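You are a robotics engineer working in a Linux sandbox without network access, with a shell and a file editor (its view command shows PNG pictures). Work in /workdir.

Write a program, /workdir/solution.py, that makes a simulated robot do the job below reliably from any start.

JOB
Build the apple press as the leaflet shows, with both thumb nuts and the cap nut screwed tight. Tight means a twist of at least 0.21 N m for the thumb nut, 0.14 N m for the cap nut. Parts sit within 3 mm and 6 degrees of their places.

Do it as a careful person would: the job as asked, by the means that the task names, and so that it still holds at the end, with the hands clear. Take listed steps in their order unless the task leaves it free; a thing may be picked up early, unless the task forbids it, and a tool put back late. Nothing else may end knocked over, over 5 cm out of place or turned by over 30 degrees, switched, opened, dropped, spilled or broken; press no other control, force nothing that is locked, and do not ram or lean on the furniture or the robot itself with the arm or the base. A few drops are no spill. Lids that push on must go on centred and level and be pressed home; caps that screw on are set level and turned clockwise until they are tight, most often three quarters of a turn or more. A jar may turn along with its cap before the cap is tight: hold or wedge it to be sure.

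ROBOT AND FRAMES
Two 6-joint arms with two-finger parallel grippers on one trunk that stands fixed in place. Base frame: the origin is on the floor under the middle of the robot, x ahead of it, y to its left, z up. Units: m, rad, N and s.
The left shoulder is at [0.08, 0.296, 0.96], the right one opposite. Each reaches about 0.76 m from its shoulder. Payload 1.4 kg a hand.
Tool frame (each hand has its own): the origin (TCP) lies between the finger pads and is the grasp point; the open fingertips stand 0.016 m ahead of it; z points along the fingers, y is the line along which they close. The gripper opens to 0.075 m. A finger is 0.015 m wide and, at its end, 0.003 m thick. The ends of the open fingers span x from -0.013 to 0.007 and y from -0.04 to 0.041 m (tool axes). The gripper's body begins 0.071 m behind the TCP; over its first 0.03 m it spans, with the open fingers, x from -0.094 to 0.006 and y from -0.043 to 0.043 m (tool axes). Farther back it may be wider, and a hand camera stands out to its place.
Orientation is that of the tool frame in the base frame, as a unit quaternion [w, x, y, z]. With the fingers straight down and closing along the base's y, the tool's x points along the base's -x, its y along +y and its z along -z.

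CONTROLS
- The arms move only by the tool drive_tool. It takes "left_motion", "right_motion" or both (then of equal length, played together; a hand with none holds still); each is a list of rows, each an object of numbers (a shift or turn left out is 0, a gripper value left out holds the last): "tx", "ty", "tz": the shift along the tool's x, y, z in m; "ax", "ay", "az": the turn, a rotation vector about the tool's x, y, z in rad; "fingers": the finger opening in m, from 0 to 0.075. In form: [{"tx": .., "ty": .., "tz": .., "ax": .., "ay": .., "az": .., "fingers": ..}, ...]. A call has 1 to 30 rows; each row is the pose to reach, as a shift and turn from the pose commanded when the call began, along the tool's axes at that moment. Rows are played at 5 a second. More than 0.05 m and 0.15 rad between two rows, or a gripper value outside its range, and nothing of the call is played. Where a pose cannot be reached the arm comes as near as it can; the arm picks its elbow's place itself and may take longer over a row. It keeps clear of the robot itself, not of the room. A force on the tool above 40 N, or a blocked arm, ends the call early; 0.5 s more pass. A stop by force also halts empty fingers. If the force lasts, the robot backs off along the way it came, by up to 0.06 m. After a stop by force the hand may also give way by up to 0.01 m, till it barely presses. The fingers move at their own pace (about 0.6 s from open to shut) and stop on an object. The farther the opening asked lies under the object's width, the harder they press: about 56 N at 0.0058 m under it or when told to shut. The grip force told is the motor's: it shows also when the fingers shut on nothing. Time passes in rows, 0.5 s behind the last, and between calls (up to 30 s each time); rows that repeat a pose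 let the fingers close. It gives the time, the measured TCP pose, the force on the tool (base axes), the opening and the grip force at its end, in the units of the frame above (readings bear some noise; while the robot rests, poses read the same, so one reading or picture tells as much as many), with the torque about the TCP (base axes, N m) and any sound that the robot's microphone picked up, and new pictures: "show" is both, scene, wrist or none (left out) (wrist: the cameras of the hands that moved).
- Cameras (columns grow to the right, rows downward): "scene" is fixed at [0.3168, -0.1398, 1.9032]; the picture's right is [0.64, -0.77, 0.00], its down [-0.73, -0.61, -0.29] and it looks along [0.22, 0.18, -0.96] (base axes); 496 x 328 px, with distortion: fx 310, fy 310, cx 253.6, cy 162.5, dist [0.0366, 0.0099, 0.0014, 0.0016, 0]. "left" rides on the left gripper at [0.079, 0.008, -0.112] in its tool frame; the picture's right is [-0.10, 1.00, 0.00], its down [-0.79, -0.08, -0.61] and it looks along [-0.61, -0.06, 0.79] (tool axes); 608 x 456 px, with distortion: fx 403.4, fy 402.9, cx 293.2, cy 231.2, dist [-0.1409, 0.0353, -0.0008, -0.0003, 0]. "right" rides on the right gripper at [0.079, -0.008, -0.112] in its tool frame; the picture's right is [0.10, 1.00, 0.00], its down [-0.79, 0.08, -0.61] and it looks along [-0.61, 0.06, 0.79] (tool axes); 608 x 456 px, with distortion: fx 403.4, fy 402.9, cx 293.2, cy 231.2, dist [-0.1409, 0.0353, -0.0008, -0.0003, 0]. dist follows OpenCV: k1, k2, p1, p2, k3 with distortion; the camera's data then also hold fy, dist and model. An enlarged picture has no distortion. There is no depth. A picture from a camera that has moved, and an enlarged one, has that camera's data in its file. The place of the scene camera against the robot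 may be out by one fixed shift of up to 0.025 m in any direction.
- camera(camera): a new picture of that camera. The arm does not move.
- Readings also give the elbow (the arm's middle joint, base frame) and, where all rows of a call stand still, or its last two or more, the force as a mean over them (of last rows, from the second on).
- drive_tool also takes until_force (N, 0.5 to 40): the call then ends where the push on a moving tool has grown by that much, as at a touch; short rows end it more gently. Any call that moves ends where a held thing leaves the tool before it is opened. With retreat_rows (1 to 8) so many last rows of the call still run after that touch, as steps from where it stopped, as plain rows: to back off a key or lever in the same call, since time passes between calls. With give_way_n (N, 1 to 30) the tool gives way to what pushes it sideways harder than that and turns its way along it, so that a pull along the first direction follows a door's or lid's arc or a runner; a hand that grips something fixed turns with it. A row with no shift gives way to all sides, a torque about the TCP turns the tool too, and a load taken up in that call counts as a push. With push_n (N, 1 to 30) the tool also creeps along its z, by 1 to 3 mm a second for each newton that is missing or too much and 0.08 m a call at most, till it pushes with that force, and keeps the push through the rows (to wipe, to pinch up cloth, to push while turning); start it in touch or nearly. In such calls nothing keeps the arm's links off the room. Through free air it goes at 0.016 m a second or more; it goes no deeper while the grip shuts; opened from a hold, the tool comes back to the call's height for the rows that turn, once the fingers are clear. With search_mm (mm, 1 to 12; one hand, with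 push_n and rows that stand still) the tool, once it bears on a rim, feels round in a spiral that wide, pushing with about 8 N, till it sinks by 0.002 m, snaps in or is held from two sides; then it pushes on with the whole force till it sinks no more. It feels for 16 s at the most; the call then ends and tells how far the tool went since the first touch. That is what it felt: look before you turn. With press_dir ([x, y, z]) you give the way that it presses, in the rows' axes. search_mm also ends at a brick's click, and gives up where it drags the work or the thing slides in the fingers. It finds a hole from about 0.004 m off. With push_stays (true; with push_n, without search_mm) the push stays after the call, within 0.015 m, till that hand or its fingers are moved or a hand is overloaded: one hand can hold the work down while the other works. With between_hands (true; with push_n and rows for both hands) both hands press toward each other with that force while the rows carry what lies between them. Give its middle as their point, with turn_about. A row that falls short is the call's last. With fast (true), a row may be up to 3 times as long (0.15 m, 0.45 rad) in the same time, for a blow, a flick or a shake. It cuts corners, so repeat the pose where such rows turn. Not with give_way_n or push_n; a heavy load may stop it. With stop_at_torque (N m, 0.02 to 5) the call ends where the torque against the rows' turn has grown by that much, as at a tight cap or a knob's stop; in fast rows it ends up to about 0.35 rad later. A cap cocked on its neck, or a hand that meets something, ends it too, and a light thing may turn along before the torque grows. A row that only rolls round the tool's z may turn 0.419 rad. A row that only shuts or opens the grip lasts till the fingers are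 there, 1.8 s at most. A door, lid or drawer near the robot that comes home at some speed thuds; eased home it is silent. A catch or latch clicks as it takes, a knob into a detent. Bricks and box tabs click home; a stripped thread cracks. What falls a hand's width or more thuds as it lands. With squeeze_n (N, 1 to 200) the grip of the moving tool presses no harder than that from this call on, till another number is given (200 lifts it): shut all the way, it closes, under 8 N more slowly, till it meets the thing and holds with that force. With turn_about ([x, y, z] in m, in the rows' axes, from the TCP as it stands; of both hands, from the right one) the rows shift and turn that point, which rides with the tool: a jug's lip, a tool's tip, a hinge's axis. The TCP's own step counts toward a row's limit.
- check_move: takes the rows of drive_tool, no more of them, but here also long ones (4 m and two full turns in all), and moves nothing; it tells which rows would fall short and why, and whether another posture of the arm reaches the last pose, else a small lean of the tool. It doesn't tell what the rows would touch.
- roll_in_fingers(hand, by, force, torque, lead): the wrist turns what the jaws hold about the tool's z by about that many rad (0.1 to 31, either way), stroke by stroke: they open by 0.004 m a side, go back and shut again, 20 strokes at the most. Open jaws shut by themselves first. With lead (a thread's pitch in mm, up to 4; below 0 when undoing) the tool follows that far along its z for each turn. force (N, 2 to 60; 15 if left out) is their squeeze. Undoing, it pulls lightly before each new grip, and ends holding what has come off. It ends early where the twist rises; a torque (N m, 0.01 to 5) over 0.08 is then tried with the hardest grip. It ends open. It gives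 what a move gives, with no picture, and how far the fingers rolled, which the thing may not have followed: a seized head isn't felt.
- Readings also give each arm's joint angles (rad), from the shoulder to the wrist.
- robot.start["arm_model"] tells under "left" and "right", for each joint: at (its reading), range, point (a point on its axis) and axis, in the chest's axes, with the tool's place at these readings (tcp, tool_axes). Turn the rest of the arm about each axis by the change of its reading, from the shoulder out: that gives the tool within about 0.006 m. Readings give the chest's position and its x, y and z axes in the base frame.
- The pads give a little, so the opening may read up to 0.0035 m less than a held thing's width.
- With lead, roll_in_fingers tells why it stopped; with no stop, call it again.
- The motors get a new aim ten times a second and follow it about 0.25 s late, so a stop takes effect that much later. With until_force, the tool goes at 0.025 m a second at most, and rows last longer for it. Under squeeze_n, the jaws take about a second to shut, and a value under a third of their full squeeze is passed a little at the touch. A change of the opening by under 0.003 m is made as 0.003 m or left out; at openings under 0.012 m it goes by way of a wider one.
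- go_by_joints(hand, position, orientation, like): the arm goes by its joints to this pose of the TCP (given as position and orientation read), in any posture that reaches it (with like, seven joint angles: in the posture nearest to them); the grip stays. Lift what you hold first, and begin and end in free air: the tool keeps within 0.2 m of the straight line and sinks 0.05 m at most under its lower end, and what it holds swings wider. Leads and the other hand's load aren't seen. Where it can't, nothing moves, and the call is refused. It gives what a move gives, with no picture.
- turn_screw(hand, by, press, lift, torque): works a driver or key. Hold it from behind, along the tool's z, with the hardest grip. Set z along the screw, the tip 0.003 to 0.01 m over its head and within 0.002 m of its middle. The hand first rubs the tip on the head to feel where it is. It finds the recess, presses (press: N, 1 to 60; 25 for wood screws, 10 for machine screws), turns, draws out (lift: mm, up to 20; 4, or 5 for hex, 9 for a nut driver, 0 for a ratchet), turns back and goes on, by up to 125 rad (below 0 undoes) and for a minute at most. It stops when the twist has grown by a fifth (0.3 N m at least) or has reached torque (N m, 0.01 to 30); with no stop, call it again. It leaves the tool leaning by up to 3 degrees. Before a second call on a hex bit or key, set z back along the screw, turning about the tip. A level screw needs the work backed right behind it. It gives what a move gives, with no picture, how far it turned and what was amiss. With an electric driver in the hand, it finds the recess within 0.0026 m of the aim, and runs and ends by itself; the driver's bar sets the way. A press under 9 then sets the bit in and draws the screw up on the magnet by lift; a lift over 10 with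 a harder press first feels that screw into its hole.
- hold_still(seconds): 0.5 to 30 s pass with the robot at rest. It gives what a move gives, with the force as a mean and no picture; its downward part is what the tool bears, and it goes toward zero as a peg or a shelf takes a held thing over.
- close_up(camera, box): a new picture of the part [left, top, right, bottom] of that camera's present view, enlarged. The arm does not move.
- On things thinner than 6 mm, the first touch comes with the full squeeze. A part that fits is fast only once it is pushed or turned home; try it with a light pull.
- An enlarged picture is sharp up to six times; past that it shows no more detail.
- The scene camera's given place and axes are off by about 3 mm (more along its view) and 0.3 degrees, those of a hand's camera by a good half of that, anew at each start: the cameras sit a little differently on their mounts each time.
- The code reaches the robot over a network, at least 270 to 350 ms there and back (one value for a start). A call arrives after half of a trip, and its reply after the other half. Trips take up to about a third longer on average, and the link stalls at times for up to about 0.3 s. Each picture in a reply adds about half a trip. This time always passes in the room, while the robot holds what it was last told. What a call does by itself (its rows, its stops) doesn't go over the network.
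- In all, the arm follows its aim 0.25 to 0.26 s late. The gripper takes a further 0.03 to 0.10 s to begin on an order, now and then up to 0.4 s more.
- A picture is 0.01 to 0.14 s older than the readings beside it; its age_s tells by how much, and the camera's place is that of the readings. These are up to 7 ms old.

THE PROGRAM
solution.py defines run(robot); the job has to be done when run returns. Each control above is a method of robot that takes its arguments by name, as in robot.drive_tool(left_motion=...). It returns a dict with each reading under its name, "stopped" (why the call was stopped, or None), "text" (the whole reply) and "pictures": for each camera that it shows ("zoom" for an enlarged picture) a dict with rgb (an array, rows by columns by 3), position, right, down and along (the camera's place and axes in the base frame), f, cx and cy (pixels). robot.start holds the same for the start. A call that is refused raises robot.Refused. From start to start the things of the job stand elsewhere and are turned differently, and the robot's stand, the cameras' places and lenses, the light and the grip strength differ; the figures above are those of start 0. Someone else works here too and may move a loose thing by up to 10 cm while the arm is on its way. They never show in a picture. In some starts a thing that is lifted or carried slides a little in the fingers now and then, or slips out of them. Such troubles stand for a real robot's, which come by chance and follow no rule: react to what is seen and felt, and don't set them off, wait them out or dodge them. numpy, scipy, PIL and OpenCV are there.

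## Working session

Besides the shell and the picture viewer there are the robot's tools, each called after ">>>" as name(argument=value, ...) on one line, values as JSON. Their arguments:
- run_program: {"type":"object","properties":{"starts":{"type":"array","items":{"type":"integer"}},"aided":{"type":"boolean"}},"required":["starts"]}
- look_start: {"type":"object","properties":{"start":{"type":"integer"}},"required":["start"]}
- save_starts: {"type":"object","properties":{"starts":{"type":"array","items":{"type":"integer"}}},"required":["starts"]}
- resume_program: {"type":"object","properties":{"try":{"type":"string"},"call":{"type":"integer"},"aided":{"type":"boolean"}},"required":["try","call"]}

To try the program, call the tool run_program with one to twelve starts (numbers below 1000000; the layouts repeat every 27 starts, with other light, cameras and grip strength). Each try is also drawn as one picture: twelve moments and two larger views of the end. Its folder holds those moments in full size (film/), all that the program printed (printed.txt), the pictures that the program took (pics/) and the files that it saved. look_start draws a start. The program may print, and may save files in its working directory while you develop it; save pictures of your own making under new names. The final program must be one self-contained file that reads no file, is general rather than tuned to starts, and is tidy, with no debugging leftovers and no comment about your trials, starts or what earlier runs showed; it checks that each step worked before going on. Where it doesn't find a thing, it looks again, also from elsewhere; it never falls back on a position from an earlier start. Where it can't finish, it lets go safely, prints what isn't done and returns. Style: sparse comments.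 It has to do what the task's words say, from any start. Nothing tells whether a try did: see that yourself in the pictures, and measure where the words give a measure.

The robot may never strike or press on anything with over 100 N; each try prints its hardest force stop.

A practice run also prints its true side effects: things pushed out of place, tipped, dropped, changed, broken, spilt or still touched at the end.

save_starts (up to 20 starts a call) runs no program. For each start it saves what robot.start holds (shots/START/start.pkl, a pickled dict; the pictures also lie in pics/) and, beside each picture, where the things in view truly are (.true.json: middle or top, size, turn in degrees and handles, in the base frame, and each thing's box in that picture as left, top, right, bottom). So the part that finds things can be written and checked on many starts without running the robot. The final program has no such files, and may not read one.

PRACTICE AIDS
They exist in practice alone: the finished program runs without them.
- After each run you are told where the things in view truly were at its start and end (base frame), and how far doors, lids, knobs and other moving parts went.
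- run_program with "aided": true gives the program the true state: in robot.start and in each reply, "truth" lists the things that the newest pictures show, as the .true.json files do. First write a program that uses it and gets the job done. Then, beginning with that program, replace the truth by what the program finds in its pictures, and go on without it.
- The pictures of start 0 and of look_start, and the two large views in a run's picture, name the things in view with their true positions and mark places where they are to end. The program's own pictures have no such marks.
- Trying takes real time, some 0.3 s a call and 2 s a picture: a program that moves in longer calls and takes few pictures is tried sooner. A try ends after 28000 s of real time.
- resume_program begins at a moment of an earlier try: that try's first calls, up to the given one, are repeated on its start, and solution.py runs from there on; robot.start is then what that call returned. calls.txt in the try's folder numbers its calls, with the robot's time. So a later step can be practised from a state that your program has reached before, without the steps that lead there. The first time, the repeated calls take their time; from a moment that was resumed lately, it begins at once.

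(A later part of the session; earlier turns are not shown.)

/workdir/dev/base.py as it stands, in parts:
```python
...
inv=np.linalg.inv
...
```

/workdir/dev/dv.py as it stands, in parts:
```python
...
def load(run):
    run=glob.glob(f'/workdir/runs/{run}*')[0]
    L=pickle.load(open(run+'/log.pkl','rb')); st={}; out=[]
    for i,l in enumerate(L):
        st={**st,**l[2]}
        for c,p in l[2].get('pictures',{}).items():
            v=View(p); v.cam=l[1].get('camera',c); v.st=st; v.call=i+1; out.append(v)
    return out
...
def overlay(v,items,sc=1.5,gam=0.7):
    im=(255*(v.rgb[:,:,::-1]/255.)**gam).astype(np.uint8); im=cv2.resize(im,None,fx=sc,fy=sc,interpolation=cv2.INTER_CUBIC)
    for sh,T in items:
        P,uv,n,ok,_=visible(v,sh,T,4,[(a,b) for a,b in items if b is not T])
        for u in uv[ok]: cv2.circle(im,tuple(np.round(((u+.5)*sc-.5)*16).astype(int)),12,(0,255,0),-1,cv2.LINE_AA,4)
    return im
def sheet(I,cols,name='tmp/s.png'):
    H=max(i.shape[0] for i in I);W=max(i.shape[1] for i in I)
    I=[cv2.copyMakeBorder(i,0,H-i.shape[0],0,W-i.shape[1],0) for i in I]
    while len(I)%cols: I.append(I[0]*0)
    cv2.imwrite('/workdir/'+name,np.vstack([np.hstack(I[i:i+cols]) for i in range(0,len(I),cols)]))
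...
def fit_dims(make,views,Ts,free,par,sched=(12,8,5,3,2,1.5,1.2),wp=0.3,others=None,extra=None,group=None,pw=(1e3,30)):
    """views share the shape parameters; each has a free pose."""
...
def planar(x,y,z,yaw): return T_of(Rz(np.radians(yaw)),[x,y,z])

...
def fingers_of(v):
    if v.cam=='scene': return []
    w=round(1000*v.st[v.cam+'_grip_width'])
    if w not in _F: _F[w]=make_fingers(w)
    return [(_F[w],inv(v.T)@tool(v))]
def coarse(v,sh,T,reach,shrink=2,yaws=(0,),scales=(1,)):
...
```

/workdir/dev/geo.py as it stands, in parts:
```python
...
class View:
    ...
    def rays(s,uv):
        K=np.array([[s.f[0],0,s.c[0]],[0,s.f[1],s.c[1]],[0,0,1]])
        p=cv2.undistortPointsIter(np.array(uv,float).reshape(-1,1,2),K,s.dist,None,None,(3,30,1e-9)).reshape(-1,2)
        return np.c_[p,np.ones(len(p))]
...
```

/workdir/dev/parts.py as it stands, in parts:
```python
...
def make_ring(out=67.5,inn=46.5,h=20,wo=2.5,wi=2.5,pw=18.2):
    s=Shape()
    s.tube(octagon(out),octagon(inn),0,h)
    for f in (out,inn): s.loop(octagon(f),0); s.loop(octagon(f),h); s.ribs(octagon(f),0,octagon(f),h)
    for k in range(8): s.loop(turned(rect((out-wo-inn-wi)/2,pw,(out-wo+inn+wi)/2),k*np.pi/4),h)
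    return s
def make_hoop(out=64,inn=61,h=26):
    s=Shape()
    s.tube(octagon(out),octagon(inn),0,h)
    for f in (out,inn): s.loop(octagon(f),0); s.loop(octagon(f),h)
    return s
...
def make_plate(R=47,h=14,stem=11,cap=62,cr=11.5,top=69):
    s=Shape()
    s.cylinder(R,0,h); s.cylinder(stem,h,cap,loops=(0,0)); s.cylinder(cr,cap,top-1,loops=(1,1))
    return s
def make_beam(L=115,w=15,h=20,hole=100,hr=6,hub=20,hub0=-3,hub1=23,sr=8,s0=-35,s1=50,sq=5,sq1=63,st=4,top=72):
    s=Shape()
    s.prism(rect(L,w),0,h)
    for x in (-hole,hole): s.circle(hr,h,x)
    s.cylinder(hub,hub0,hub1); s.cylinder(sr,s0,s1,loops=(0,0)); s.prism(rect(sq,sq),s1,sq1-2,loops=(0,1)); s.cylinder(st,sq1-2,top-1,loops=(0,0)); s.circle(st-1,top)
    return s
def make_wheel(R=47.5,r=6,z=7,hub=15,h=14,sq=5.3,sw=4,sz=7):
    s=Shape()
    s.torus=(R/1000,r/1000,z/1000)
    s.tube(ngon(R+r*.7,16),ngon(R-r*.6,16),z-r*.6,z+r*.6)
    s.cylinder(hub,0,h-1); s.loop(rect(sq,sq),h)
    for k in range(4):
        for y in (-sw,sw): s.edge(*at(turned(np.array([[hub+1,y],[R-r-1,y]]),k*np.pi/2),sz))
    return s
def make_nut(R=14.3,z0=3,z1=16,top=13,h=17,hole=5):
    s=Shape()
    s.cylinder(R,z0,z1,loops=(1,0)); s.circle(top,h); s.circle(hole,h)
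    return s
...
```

View /workdir/tmp/s1.png

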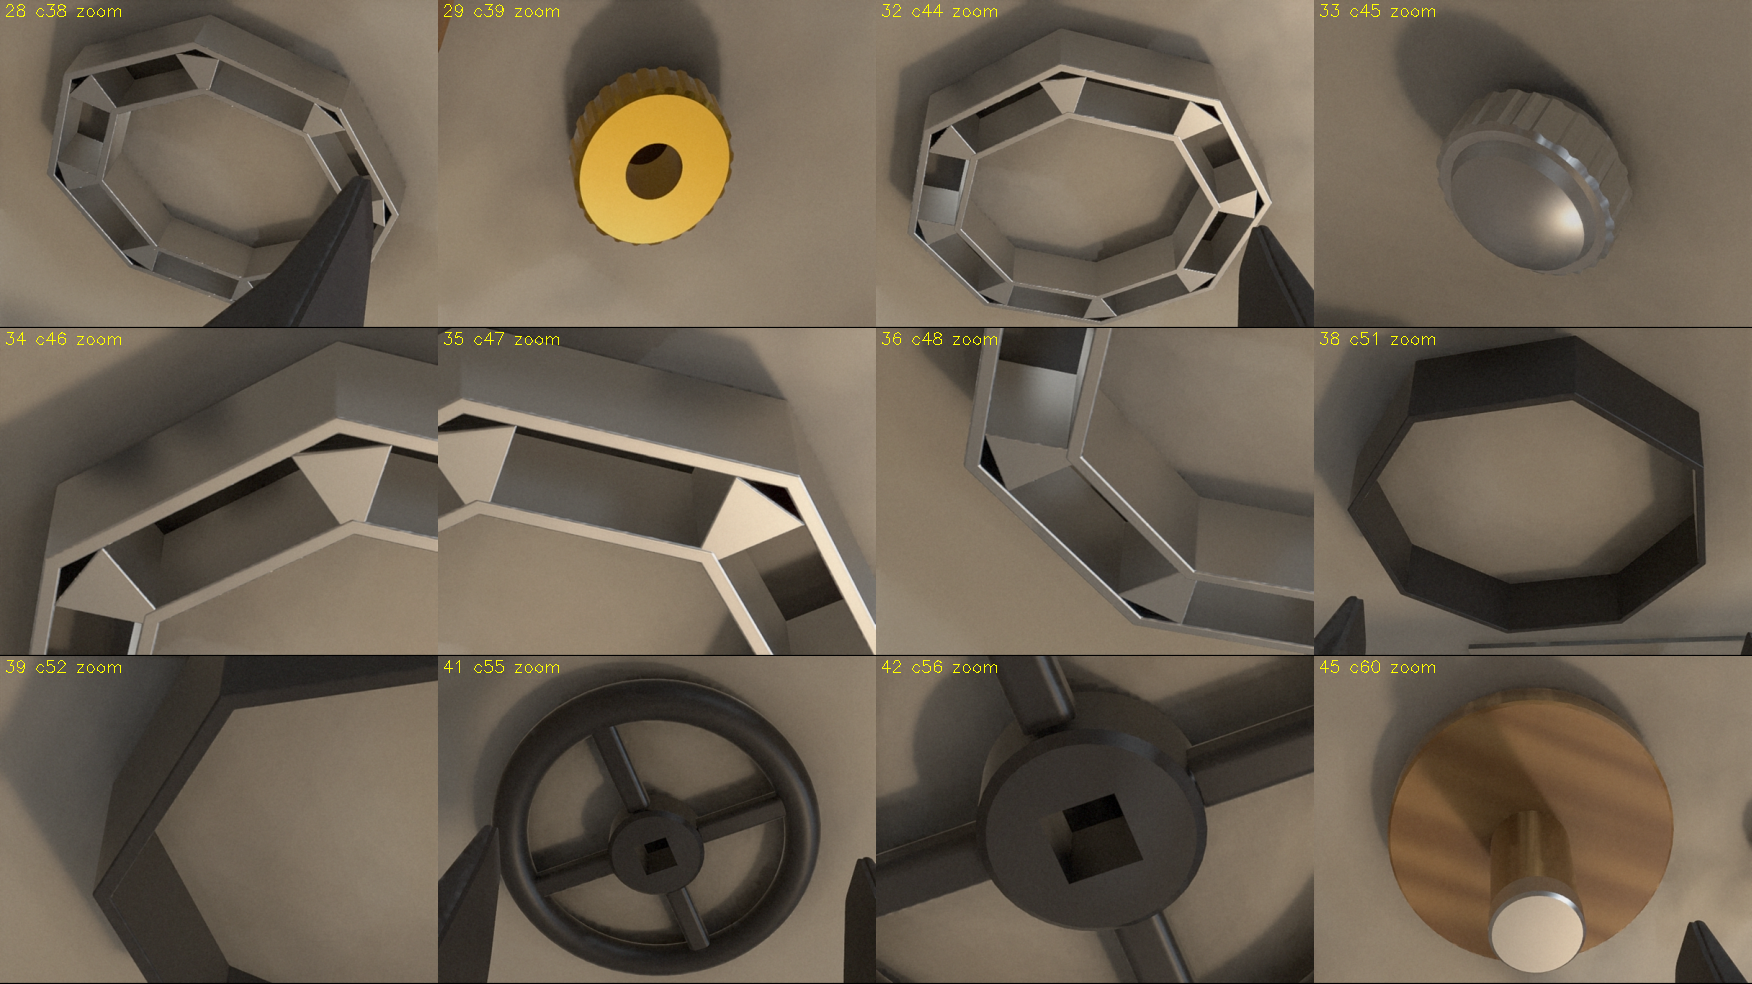

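View /workdir/tmp/s.png

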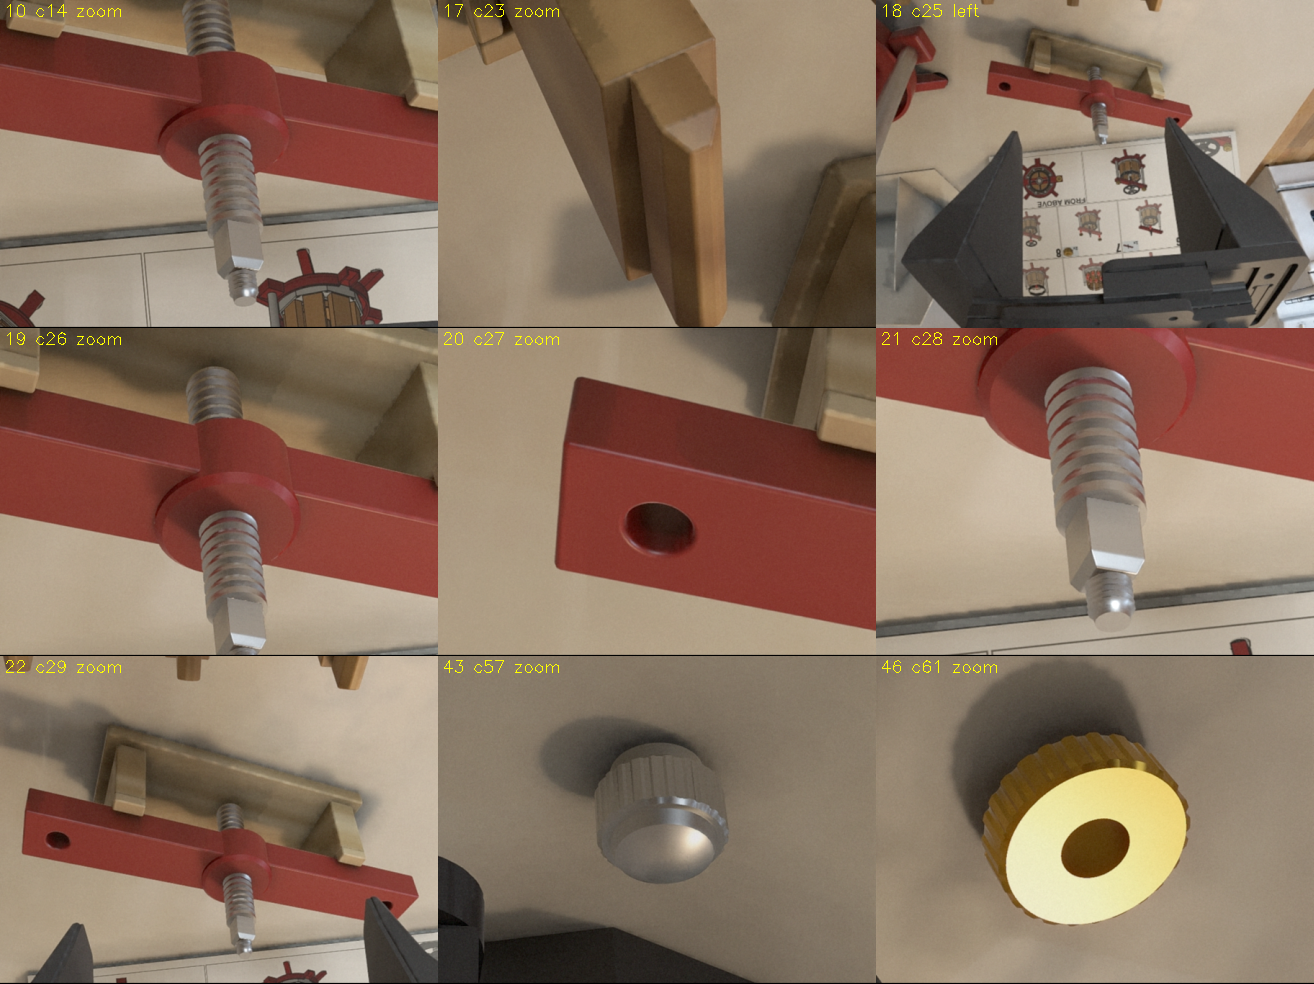

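```bash
cd /workdir && cat tmp/f1.py tmp/f2.py; cat > tmp/g1.py <<'EOF'
exec(open('/workdir/dev/dv.py').read())
V=load('007')
def init(v,sh,T,reach,shr=4,yaws=(-6,-3,0,3,6),scales=(.94,.97,1,1.03,1.06)): return coarse(v,sh,inv(v.T)@T,reach,shr,yaws,scales)
Tr=planar(.656,-.206,.74,-86)
vs=[V[i] for i in (28,32)]
Ts=[init(v,make_ring(),Tr,150,4) for v in vs]
par,Ts=fit_dims(make_ring,vs,Ts,[],{},others=[fingers_of(v) for v in vs])
vs+=[V[i] for i in (34,35,36)]; 
par,Ts=fit_dims(make_ring,vs,Ts,['inn','wo','wi','pw','h'],{},sched=(4,3,2,1.5,1.2,1),group=[0,1,1,1,1],others=[fingers_of(v) for v in vs])
g=[0,1,1,1,1]
Th=planar(.729,-.4,.74,-85)
vh=[V[i] for i in (38,39)]
T=init(vh[0],make_hoop(),Th,150,4)
ph,T=fit_dims(make_hoop,vh[:1],[T],[],{})
ph,T=fit_dims(make_hoop,vh,T,['inn','h'],{},group=[0,0],sched=(4,3,2,1.5,1.2,1))
sheet([overlay(v,[(make_ring(**par),Ts[k])],1) for v,k in list(zip(vs,g))[1:]]+[overlay(v,[(make_hoop(**ph),T[0])],1,.5) for v in vh],3)
EOF
python tmp/g1.py
```

```text
exec(open('/workdir/dev/dv.py').read())
S={0:(0.566,0.017,-90),7:(0.603,-0.019,-90),16:(0.563,-0.041,-81),25:(0.578,-0.012,-95)}
sh=make_stand(); out={}; par={}
for s in S:
    V=load(f'009_start{s}'); x,y,a=S[s]; W=planar(x,y,.74,a)@planar(0,0.0122,0,0); Ts=[]
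    for rep in range(2 if s==0 else 1):
      Ts=[]
      for v in V:
        T=coarse(v,sh,inv(v.T)@W,80,2,scales=(.9,.95,1,1.05))
        _,(T,)=fit_dims(lambda:sh,[v],[T],[],{},sched=(5,4,3,2,1.5,1.2,1,.8),others=[fingers_of(v)])
        Ts.append(T)
      if s==0 and rep==0:
        par,T2=fit_dims(make_stand,V[::3],Ts[::3],'leg_w leg_r leg_z leg_z0'.split(),{},sched=(4,3,2,1.5,1,1),others=[fingers_of(v) for v in V[::3]]); sh=make_stand(**par)
        sheet([overlay(V[i*3],[(sh,T2[i])],1.2) for i in (2,9)],2)
    out[s]=[(v.cam,T,v.T,tool(v),np.array(v.st[v.cam+'_joint angles'])[IDX],v.st['qcmd'],W,v.st[v.cam+'_contact_force'],v.st[v.cam+'_wrist_torque']) for v,T in zip(V,Ts)]
pickle.dump(out,open('tmp/poses.pkl','wb'))
exec(open('/workdir/dev/dv.py').read())
out=pickle.load(open('tmp/poses.pkl','rb'))
def frames(K,q):
    R=np.eye(3);t=np.zeros(3);out=[]
    for i in range(6):
        a=R@K.ax[i];p=R@K.pt[i]+t
        out.append((a,p,R.copy()))
        r=rv(K.ax[i]*(q[i]-K.q0[i])); t=t+R@(K.pt[i]-r@K.pt[i]); R=R@r
    return out,T_of(R,t)@K.T0
def grav(K,q):
    F,T=frames(K,q); P=[f[1] for f in F]
    m=[(1,1.4,(P[1]+P[2])/2),(2,1.0,(P[2]+P[3])/2),(3,.45,(P[3]+P[4])/2),(4,.35,P[5]),(5,.6,apply(T,np.array([-.04,0,-.09])))]
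    return np.array([sum(F[j][0]@np.cross(c-F[j][1],[0,0,-9.81*w]) for k,w,c in m if k>=j) for j in range(6)])
from scipy.optimize import least_squares
def model(K,rec,x,terms):
    h,T,Tc,Tt,q,qc,W,F,M=rec
    q1=rec_q[id(rec)]; tau=rec_t[id(rec)]; dq=np.zeros(6); i=0; G=np.eye(4); E=np.eye(4); L=None
    for t in terms:
        v=x[i:i+6]; i+=6
        if t=='off': dq+=v*.02
        if t=='flex': dq+=v*tau*.005
        if t=='dir': dq+=v*.003*np.tanh((qc-q)/.005)
        if t=='sign': dq+=v*.003*np.tanh(tau/.02)
        if t=='scale': dq+=v*.01*(q-[.5,.5,1,1,1.57,0])
        if t=='sin': dq+=v*.005*np.sin(q)
        if t=='cos': dq+=v*.005*np.cos(q)
        if t=='base': G=T_of(np.eye(3),K.pt[0])@dT(v*[.003,.003,.003,.01,.01,.01])@T_of(np.eye(3),-K.pt[0])
        if t=='end': E=dT(v*[.005,.005,.005,.04,.04,.04])
        if t=='mount': E=dT(v*[.0015,.0015,.0015,.003,.003,.003])
        if t=='len': L=v*.002
    P=K.fk(q1+dq)
    if L is not None:
        F_,_=frames(K,q1); 
        for j in range(1,5):
            d=F_[j+1][1]-F_[j][1]; P[:3,3]+=L[j]*d/np.linalg.norm(d)
    return G@P@E@inv(Tt)@Tc
def res(K,rec,x,terms):
    c=T_of(np.eye(3),[0,0,.06]); D=inv(rec[6]@c)@model(K,rec,x,terms)@rec[1]@c
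    return np.r_[D[:3,3]/.0004,logr(D[:3,:3])/.002]
rec_q={};rec_t={};sets=[]
for s in out:
    d=pickle.load(open(f'shots/{s}/start.pkl','rb'))
    for h in ('left','right'):
        K=Kin(d['arm_model'][h],np.array(d['chest position'])); R=[r for r in out[s] if r[0]==h]
        for r in R: rec_q[id(r)]=K.ik(r[3],r[4])[0]; rec_t[id(r)]=grav(K,r[4])
        sets.append((s,h,K,R))
for terms in (['off','mount'],['off','mount','base'],['off','end','base'],['off','end','base','flex'],['off','end','base','flex','dir'],['off','end','base','flex','sign'],['off','end','base','flex','scale'],['off','end','base','flex','len'],['off','end','base','flex','dir','sign','scale']):
    print(terms); allr=[]
    for s,h,K,R in sets:
        f=lambda x: np.r_[np.concatenate([res(K,r,x,terms) for r in R]),x]
        x=np.zeros(6*len(terms))
        for it in range(2):
            r0=f(x); J=np.array([(f(x+1e-3*e)-r0)/1e-3 for e in np.eye(len(x))]).T; x=x-np.linalg.lstsq(J,r0,rcond=None)[0]
        r=f(x)[:-len(x)].reshape(-1,6)*[.4,.4,.4,.115,.115,.115]; allr.append(r)
        if len(terms)==7 or terms==['off','end','base','flex']: print('  ',s,h[0],np.round(x,1).tolist())
    print('   rms',np.sqrt((np.vstack(allr)**2).mean(0)))
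inn=46.91(0.01) wo=2.55(0.01) wi=2.50(0.01) pw=18.31(0.01) h=19.95(0.02) inl 0.76
inn=61.16(0.01) h=25.56(0.04) inl 0.79
```

View /workdir/tmp/s.png

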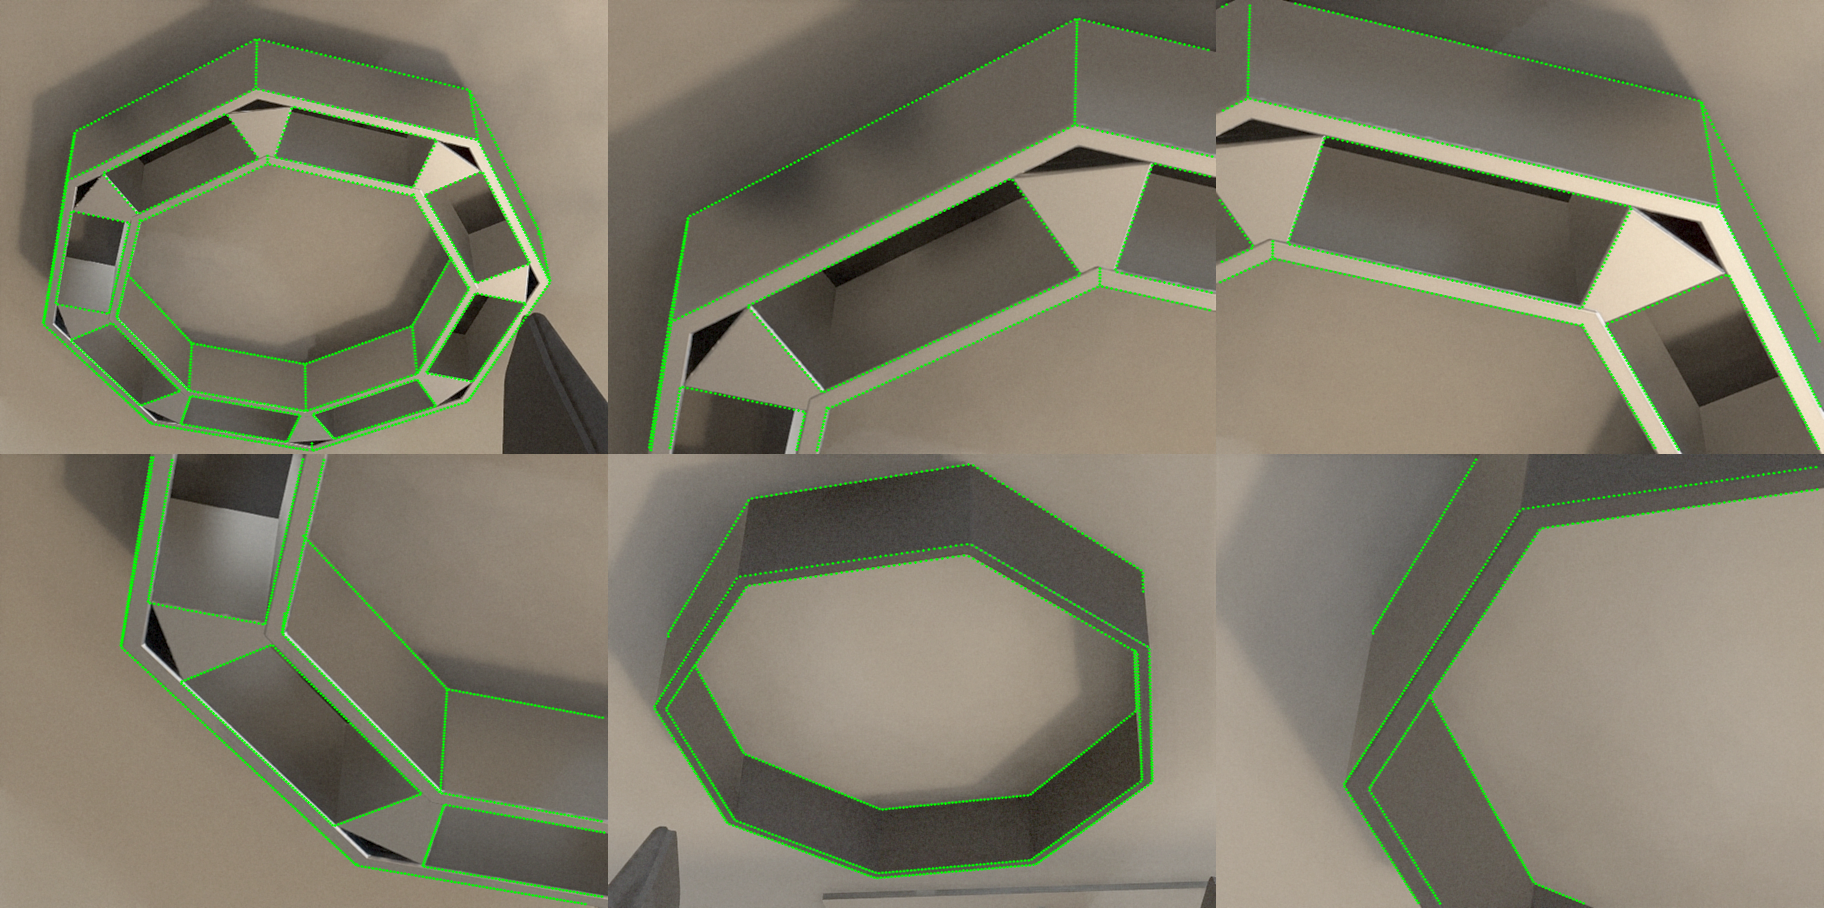

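```bash
cd /workdir && cat > tmp/g2.py <<'EOF'
exec(open('/workdir/dev/dv.py').read())
V=load('007')
def init(v,sh,T,reach,shr=4,yaws=(-6,-3,0,3,6),scales=(.94,.97,1,1.03,1.06)): return coarse(v,sh,inv(v.T)@T,reach,shr,yaws,scales)
O=[]
Tb=planar(.665,.283,.755+.035,-116)
v=V[22]; T=init(v,make_beam(),Tb,100,2)
_,(T,)=fit_dims(make_beam,[v],[T],[],{},others=[fingers_of(v)])
vs=[V[i] for i in (19,20,21,22)]
pb,(T,)=fit_dims(make_beam,vs,[T],'w h hole hr hub0 hub1 sr s1 sq sq1 st top'.split(),{},group=[0]*4,others=[fingers_of(v) for v in vs])
O+=[overlay(v,[(make_beam(**pb),T)],.8) for v in vs]
Tw=planar(.438,-.387,.74,-75)
vs=[V[41],V[42]]; T=init(vs[0],make_wheel(),Tw,150,4)
_,(T,)=fit_dims(make_wheel,vs[:1],[T],[],{})
pw,(T,)=fit_dims(make_wheel,vs,[T],'r hub sq sw sz'.split(),{},group=[0,0],sched=(8,5,3,2,1.5,1.2))
O+=[overlay(v,[(make_wheel(**pw),T)],.8,.5) for v in vs]
Tp=planar(.449,-.183,.74,-94)
vs=[V[45]]; T=init(vs[0],make_plate(),Tp,150,4)
pp,(T,)=fit_dims(make_plate,vs,[T],'h stem cr cap'.split(),{})
O+=[overlay(v,[(make_plate(**pp),T)],.8) for v in vs]
for i,W in ((29,planar(.533,-.271,.74,0)),(46,planar(.431,-.091,.74,0))):
    T=init(V[i],make_nut(),W,200,4,(0,))
    pn,(T,)=fit_dims(make_nut,[V[i]],[T],'z0 top hole'.split(),{})
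    O+=[overlay(V[i],[(make_nut(**pn),T)],.8)]
sheet(O,3)
EOF
python tmp/g2.py
```

```text
w=14.54(0.02) h=17.26(0.05) hole=98.02(0.04) hr=5.96(0.03) hub0=-0.54(0.08) hub1=19.46(0.06) sr=7.92(0.02) s1=50.00(1.83) sq=4.97(0.02) sq1=63.03(0.10) st=3.15(0.04) top=67.77(0.12) inl 0.78
r=5.56(0.01) hub=15.48(0.01) sq=5.39(0.02) sw=4.22(0.01) sz=6.77(0.03) inl 0.72
h=12.86(0.16) stem=12.97(0.03) cr=12.47(0.03) cap=67.89(0.11) inl 0.79Traceback (most recent call last):
  File "/workdir/tmp/g2.py", line 21, in <module>
    T=init(V[i],make_nut(),W,200,4,(0,))
  File "/workdir/tmp/g2.py", line 3, in init
    def init(v,sh,T,reach,shr=4,yaws=(-6,-3,0,3,6),scales=(.94,.97,1,1.03,1.06)): return coarse(v,sh,inv(v.T)@T,reach,shr,yaws,scales)
                                                                                         ~~~~~~^^^^^^^^^^^^^^^^^^^^^^^^^^^^^^^^^^^^^^^
  File "<string>", line 79, in coarse
IndexError: tuple index out of range
```

View /workdir/tmp/s.png

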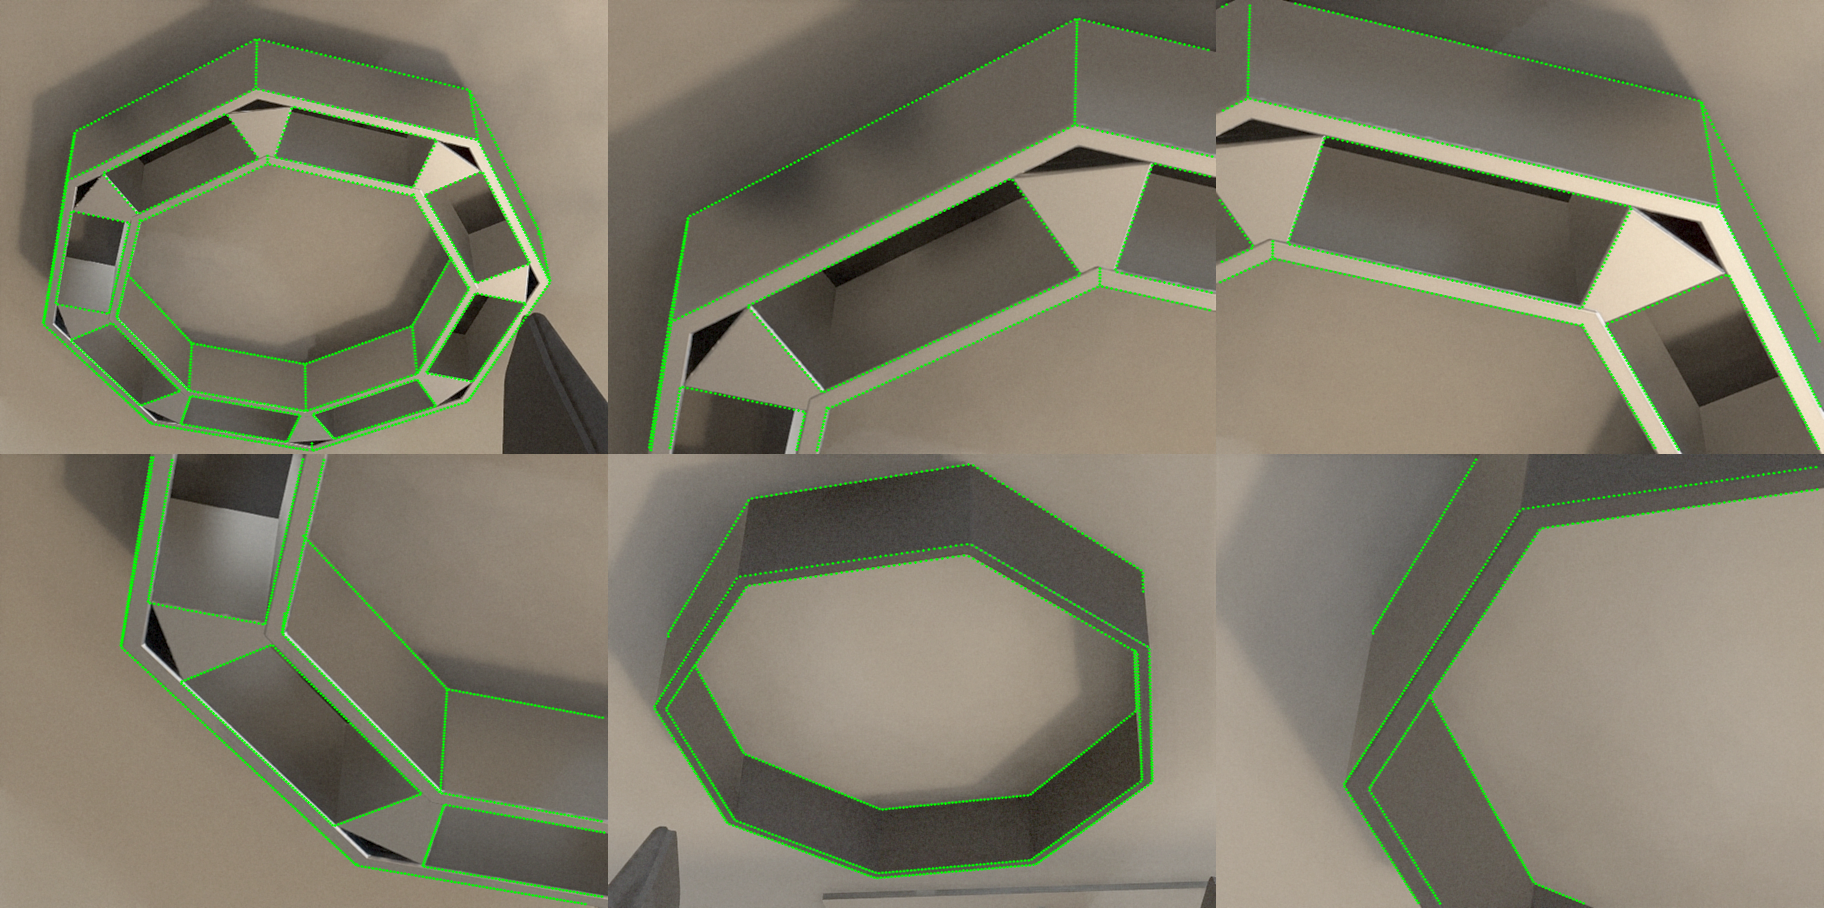

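```bash
cd /workdir && sed -i 's/((29,planar(.533,-.271,.74,0)),(46,planar(.431,-.091,.74,0)))/((46,planar(.533,-.271,.74,0)),(29,planar(.431,-.091,.74,0)))/' tmp/g2.py && python tmp/g2.py
```

```text
w=14.54(0.02) h=17.26(0.05) hole=98.02(0.04) hr=5.96(0.03) hub0=-0.54(0.08) hub1=19.46(0.06) sr=7.92(0.02) s1=50.00(1.83) sq=4.97(0.02) sq1=63.03(0.10) st=3.15(0.04) top=67.77(0.12) inl 0.78
r=5.56(0.01) hub=15.48(0.01) sq=5.39(0.02) sw=4.22(0.01) sz=6.77(0.03) inl 0.72
h=12.86(0.16) stem=12.97(0.03) cr=12.47(0.03) cap=67.89(0.11) inl 0.79Traceback (most recent call last):
  File "/workdir/tmp/g2.py", line 21, in <module>
    T=init(V[i],make_nut(),W,200,4,(0,))
  File "/workdir/tmp/g2.py", line 3, in init
    def init(v,sh,T,reach,shr=4,yaws=(-6,-3,0,3,6),scales=(.94,.97,1,1.03,1.06)): return coarse(v,sh,inv(v.T)@T,reach,shr,yaws,scales)
                                                                                         ~~~~~~^^^^^^^^^^^^^^^^^^^^^^^^^^^^^^^^^^^^^^^
  File "<string>", line 79, in coarse
IndexError: tuple index out of range
```

View /workdir/tmp/s.png

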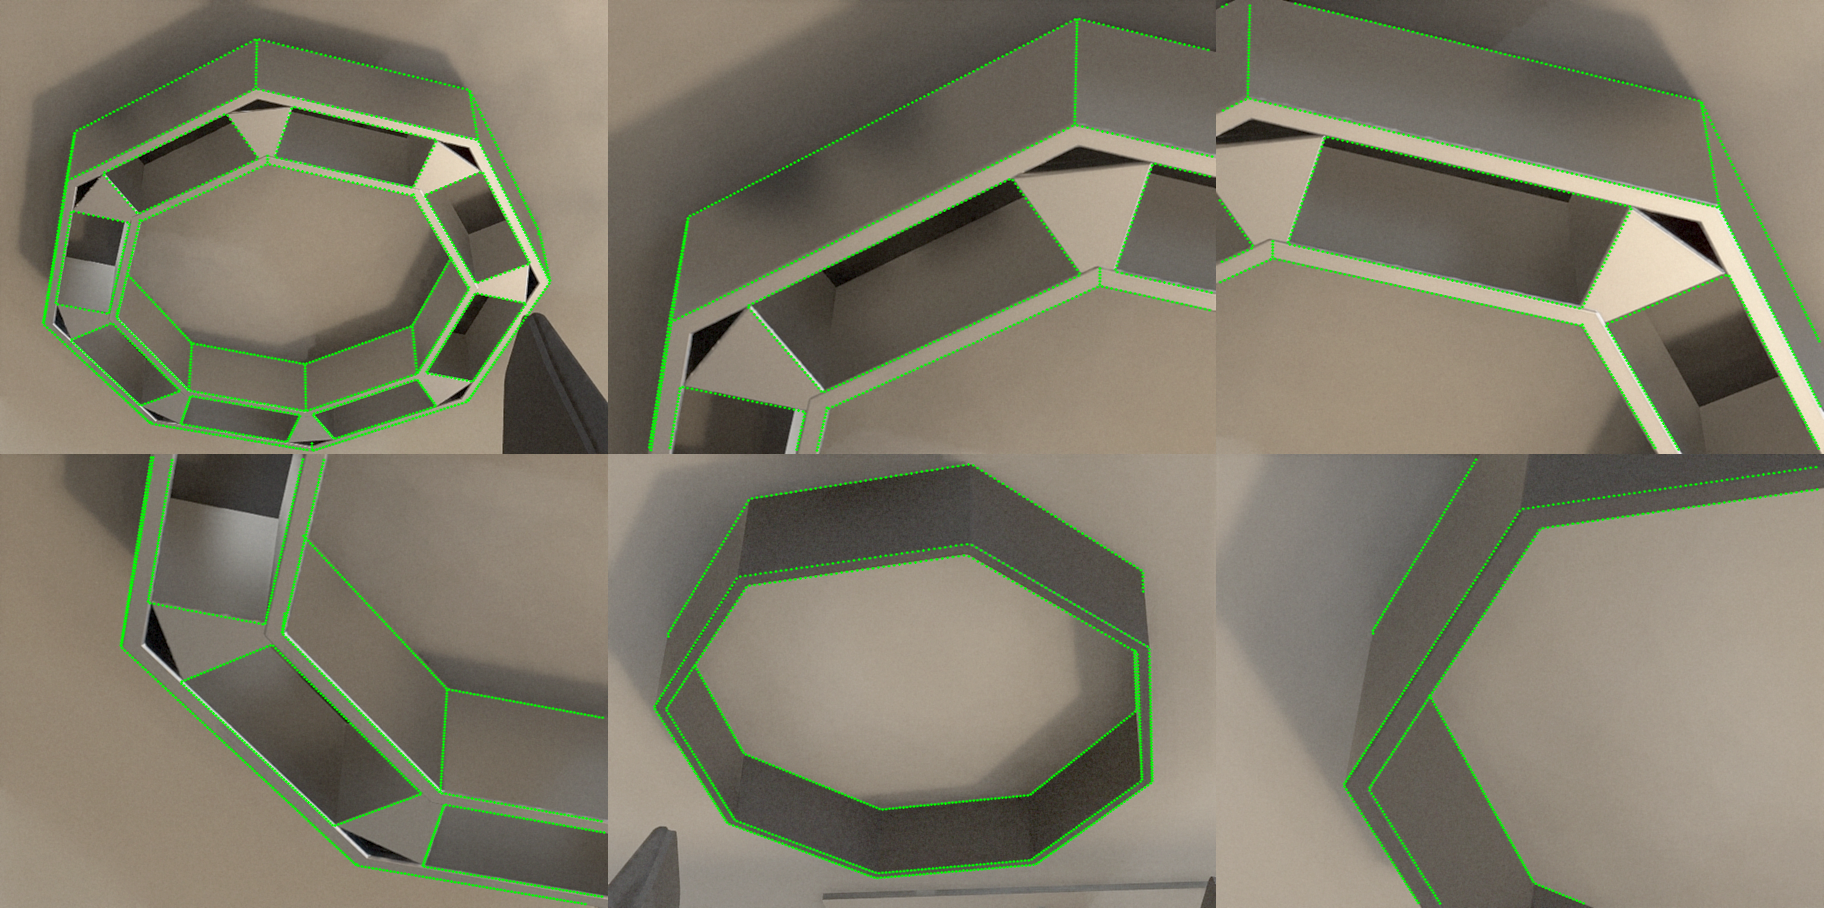

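```bash
cd /workdir && python - <<'EOF'
s=open('tmp/g2.py').read()
i=s.index('for i,W in')
s=s[:i]+'''def centre(v,z):
    d=v.T[:3,:3]@v.rays([[304,228]])[0]; p=v.T[:3,3]+d*(z-v.T[2,3])/d[2]; return planar(p[0],p[1],.74,0)
for i in (29,46):
    T=init(V[i],make_nut(),centre(V[i],.755),100,4,(0,))
    pn,(T,)=fit_dims(make_nut,[V[i]],[T],'z0 top hole'.split(),{})
    O+=[overlay(V[i],[(make_nut(**pn),T)],.8)]
sheet(O,3)
'''
open('tmp/g2.py','w').write(s)
EOF
python tmp/g2.py
```

```text
w=14.54(0.02) h=17.26(0.05) hole=98.02(0.04) hr=5.96(0.03) hub0=-0.54(0.08) hub1=19.46(0.06) sr=7.92(0.02) s1=50.00(1.83) sq=4.97(0.02) sq1=63.03(0.10) st=3.15(0.04) top=67.77(0.12) inl 0.78
r=5.56(0.01) hub=15.48(0.01) sq=5.39(0.02) sw=4.22(0.01) sz=6.77(0.03) inl 0.72
h=12.86(0.16) stem=12.97(0.03) cr=12.47(0.03) cap=67.89(0.11) inl 0.79
z0=2.93(0.19) top=14.43(0.04) hole=5.46(0.03) inl 0.8
z0=6.66(0.08) top=13.41(0.03) hole=5.08(0.02) inl 0.83
```

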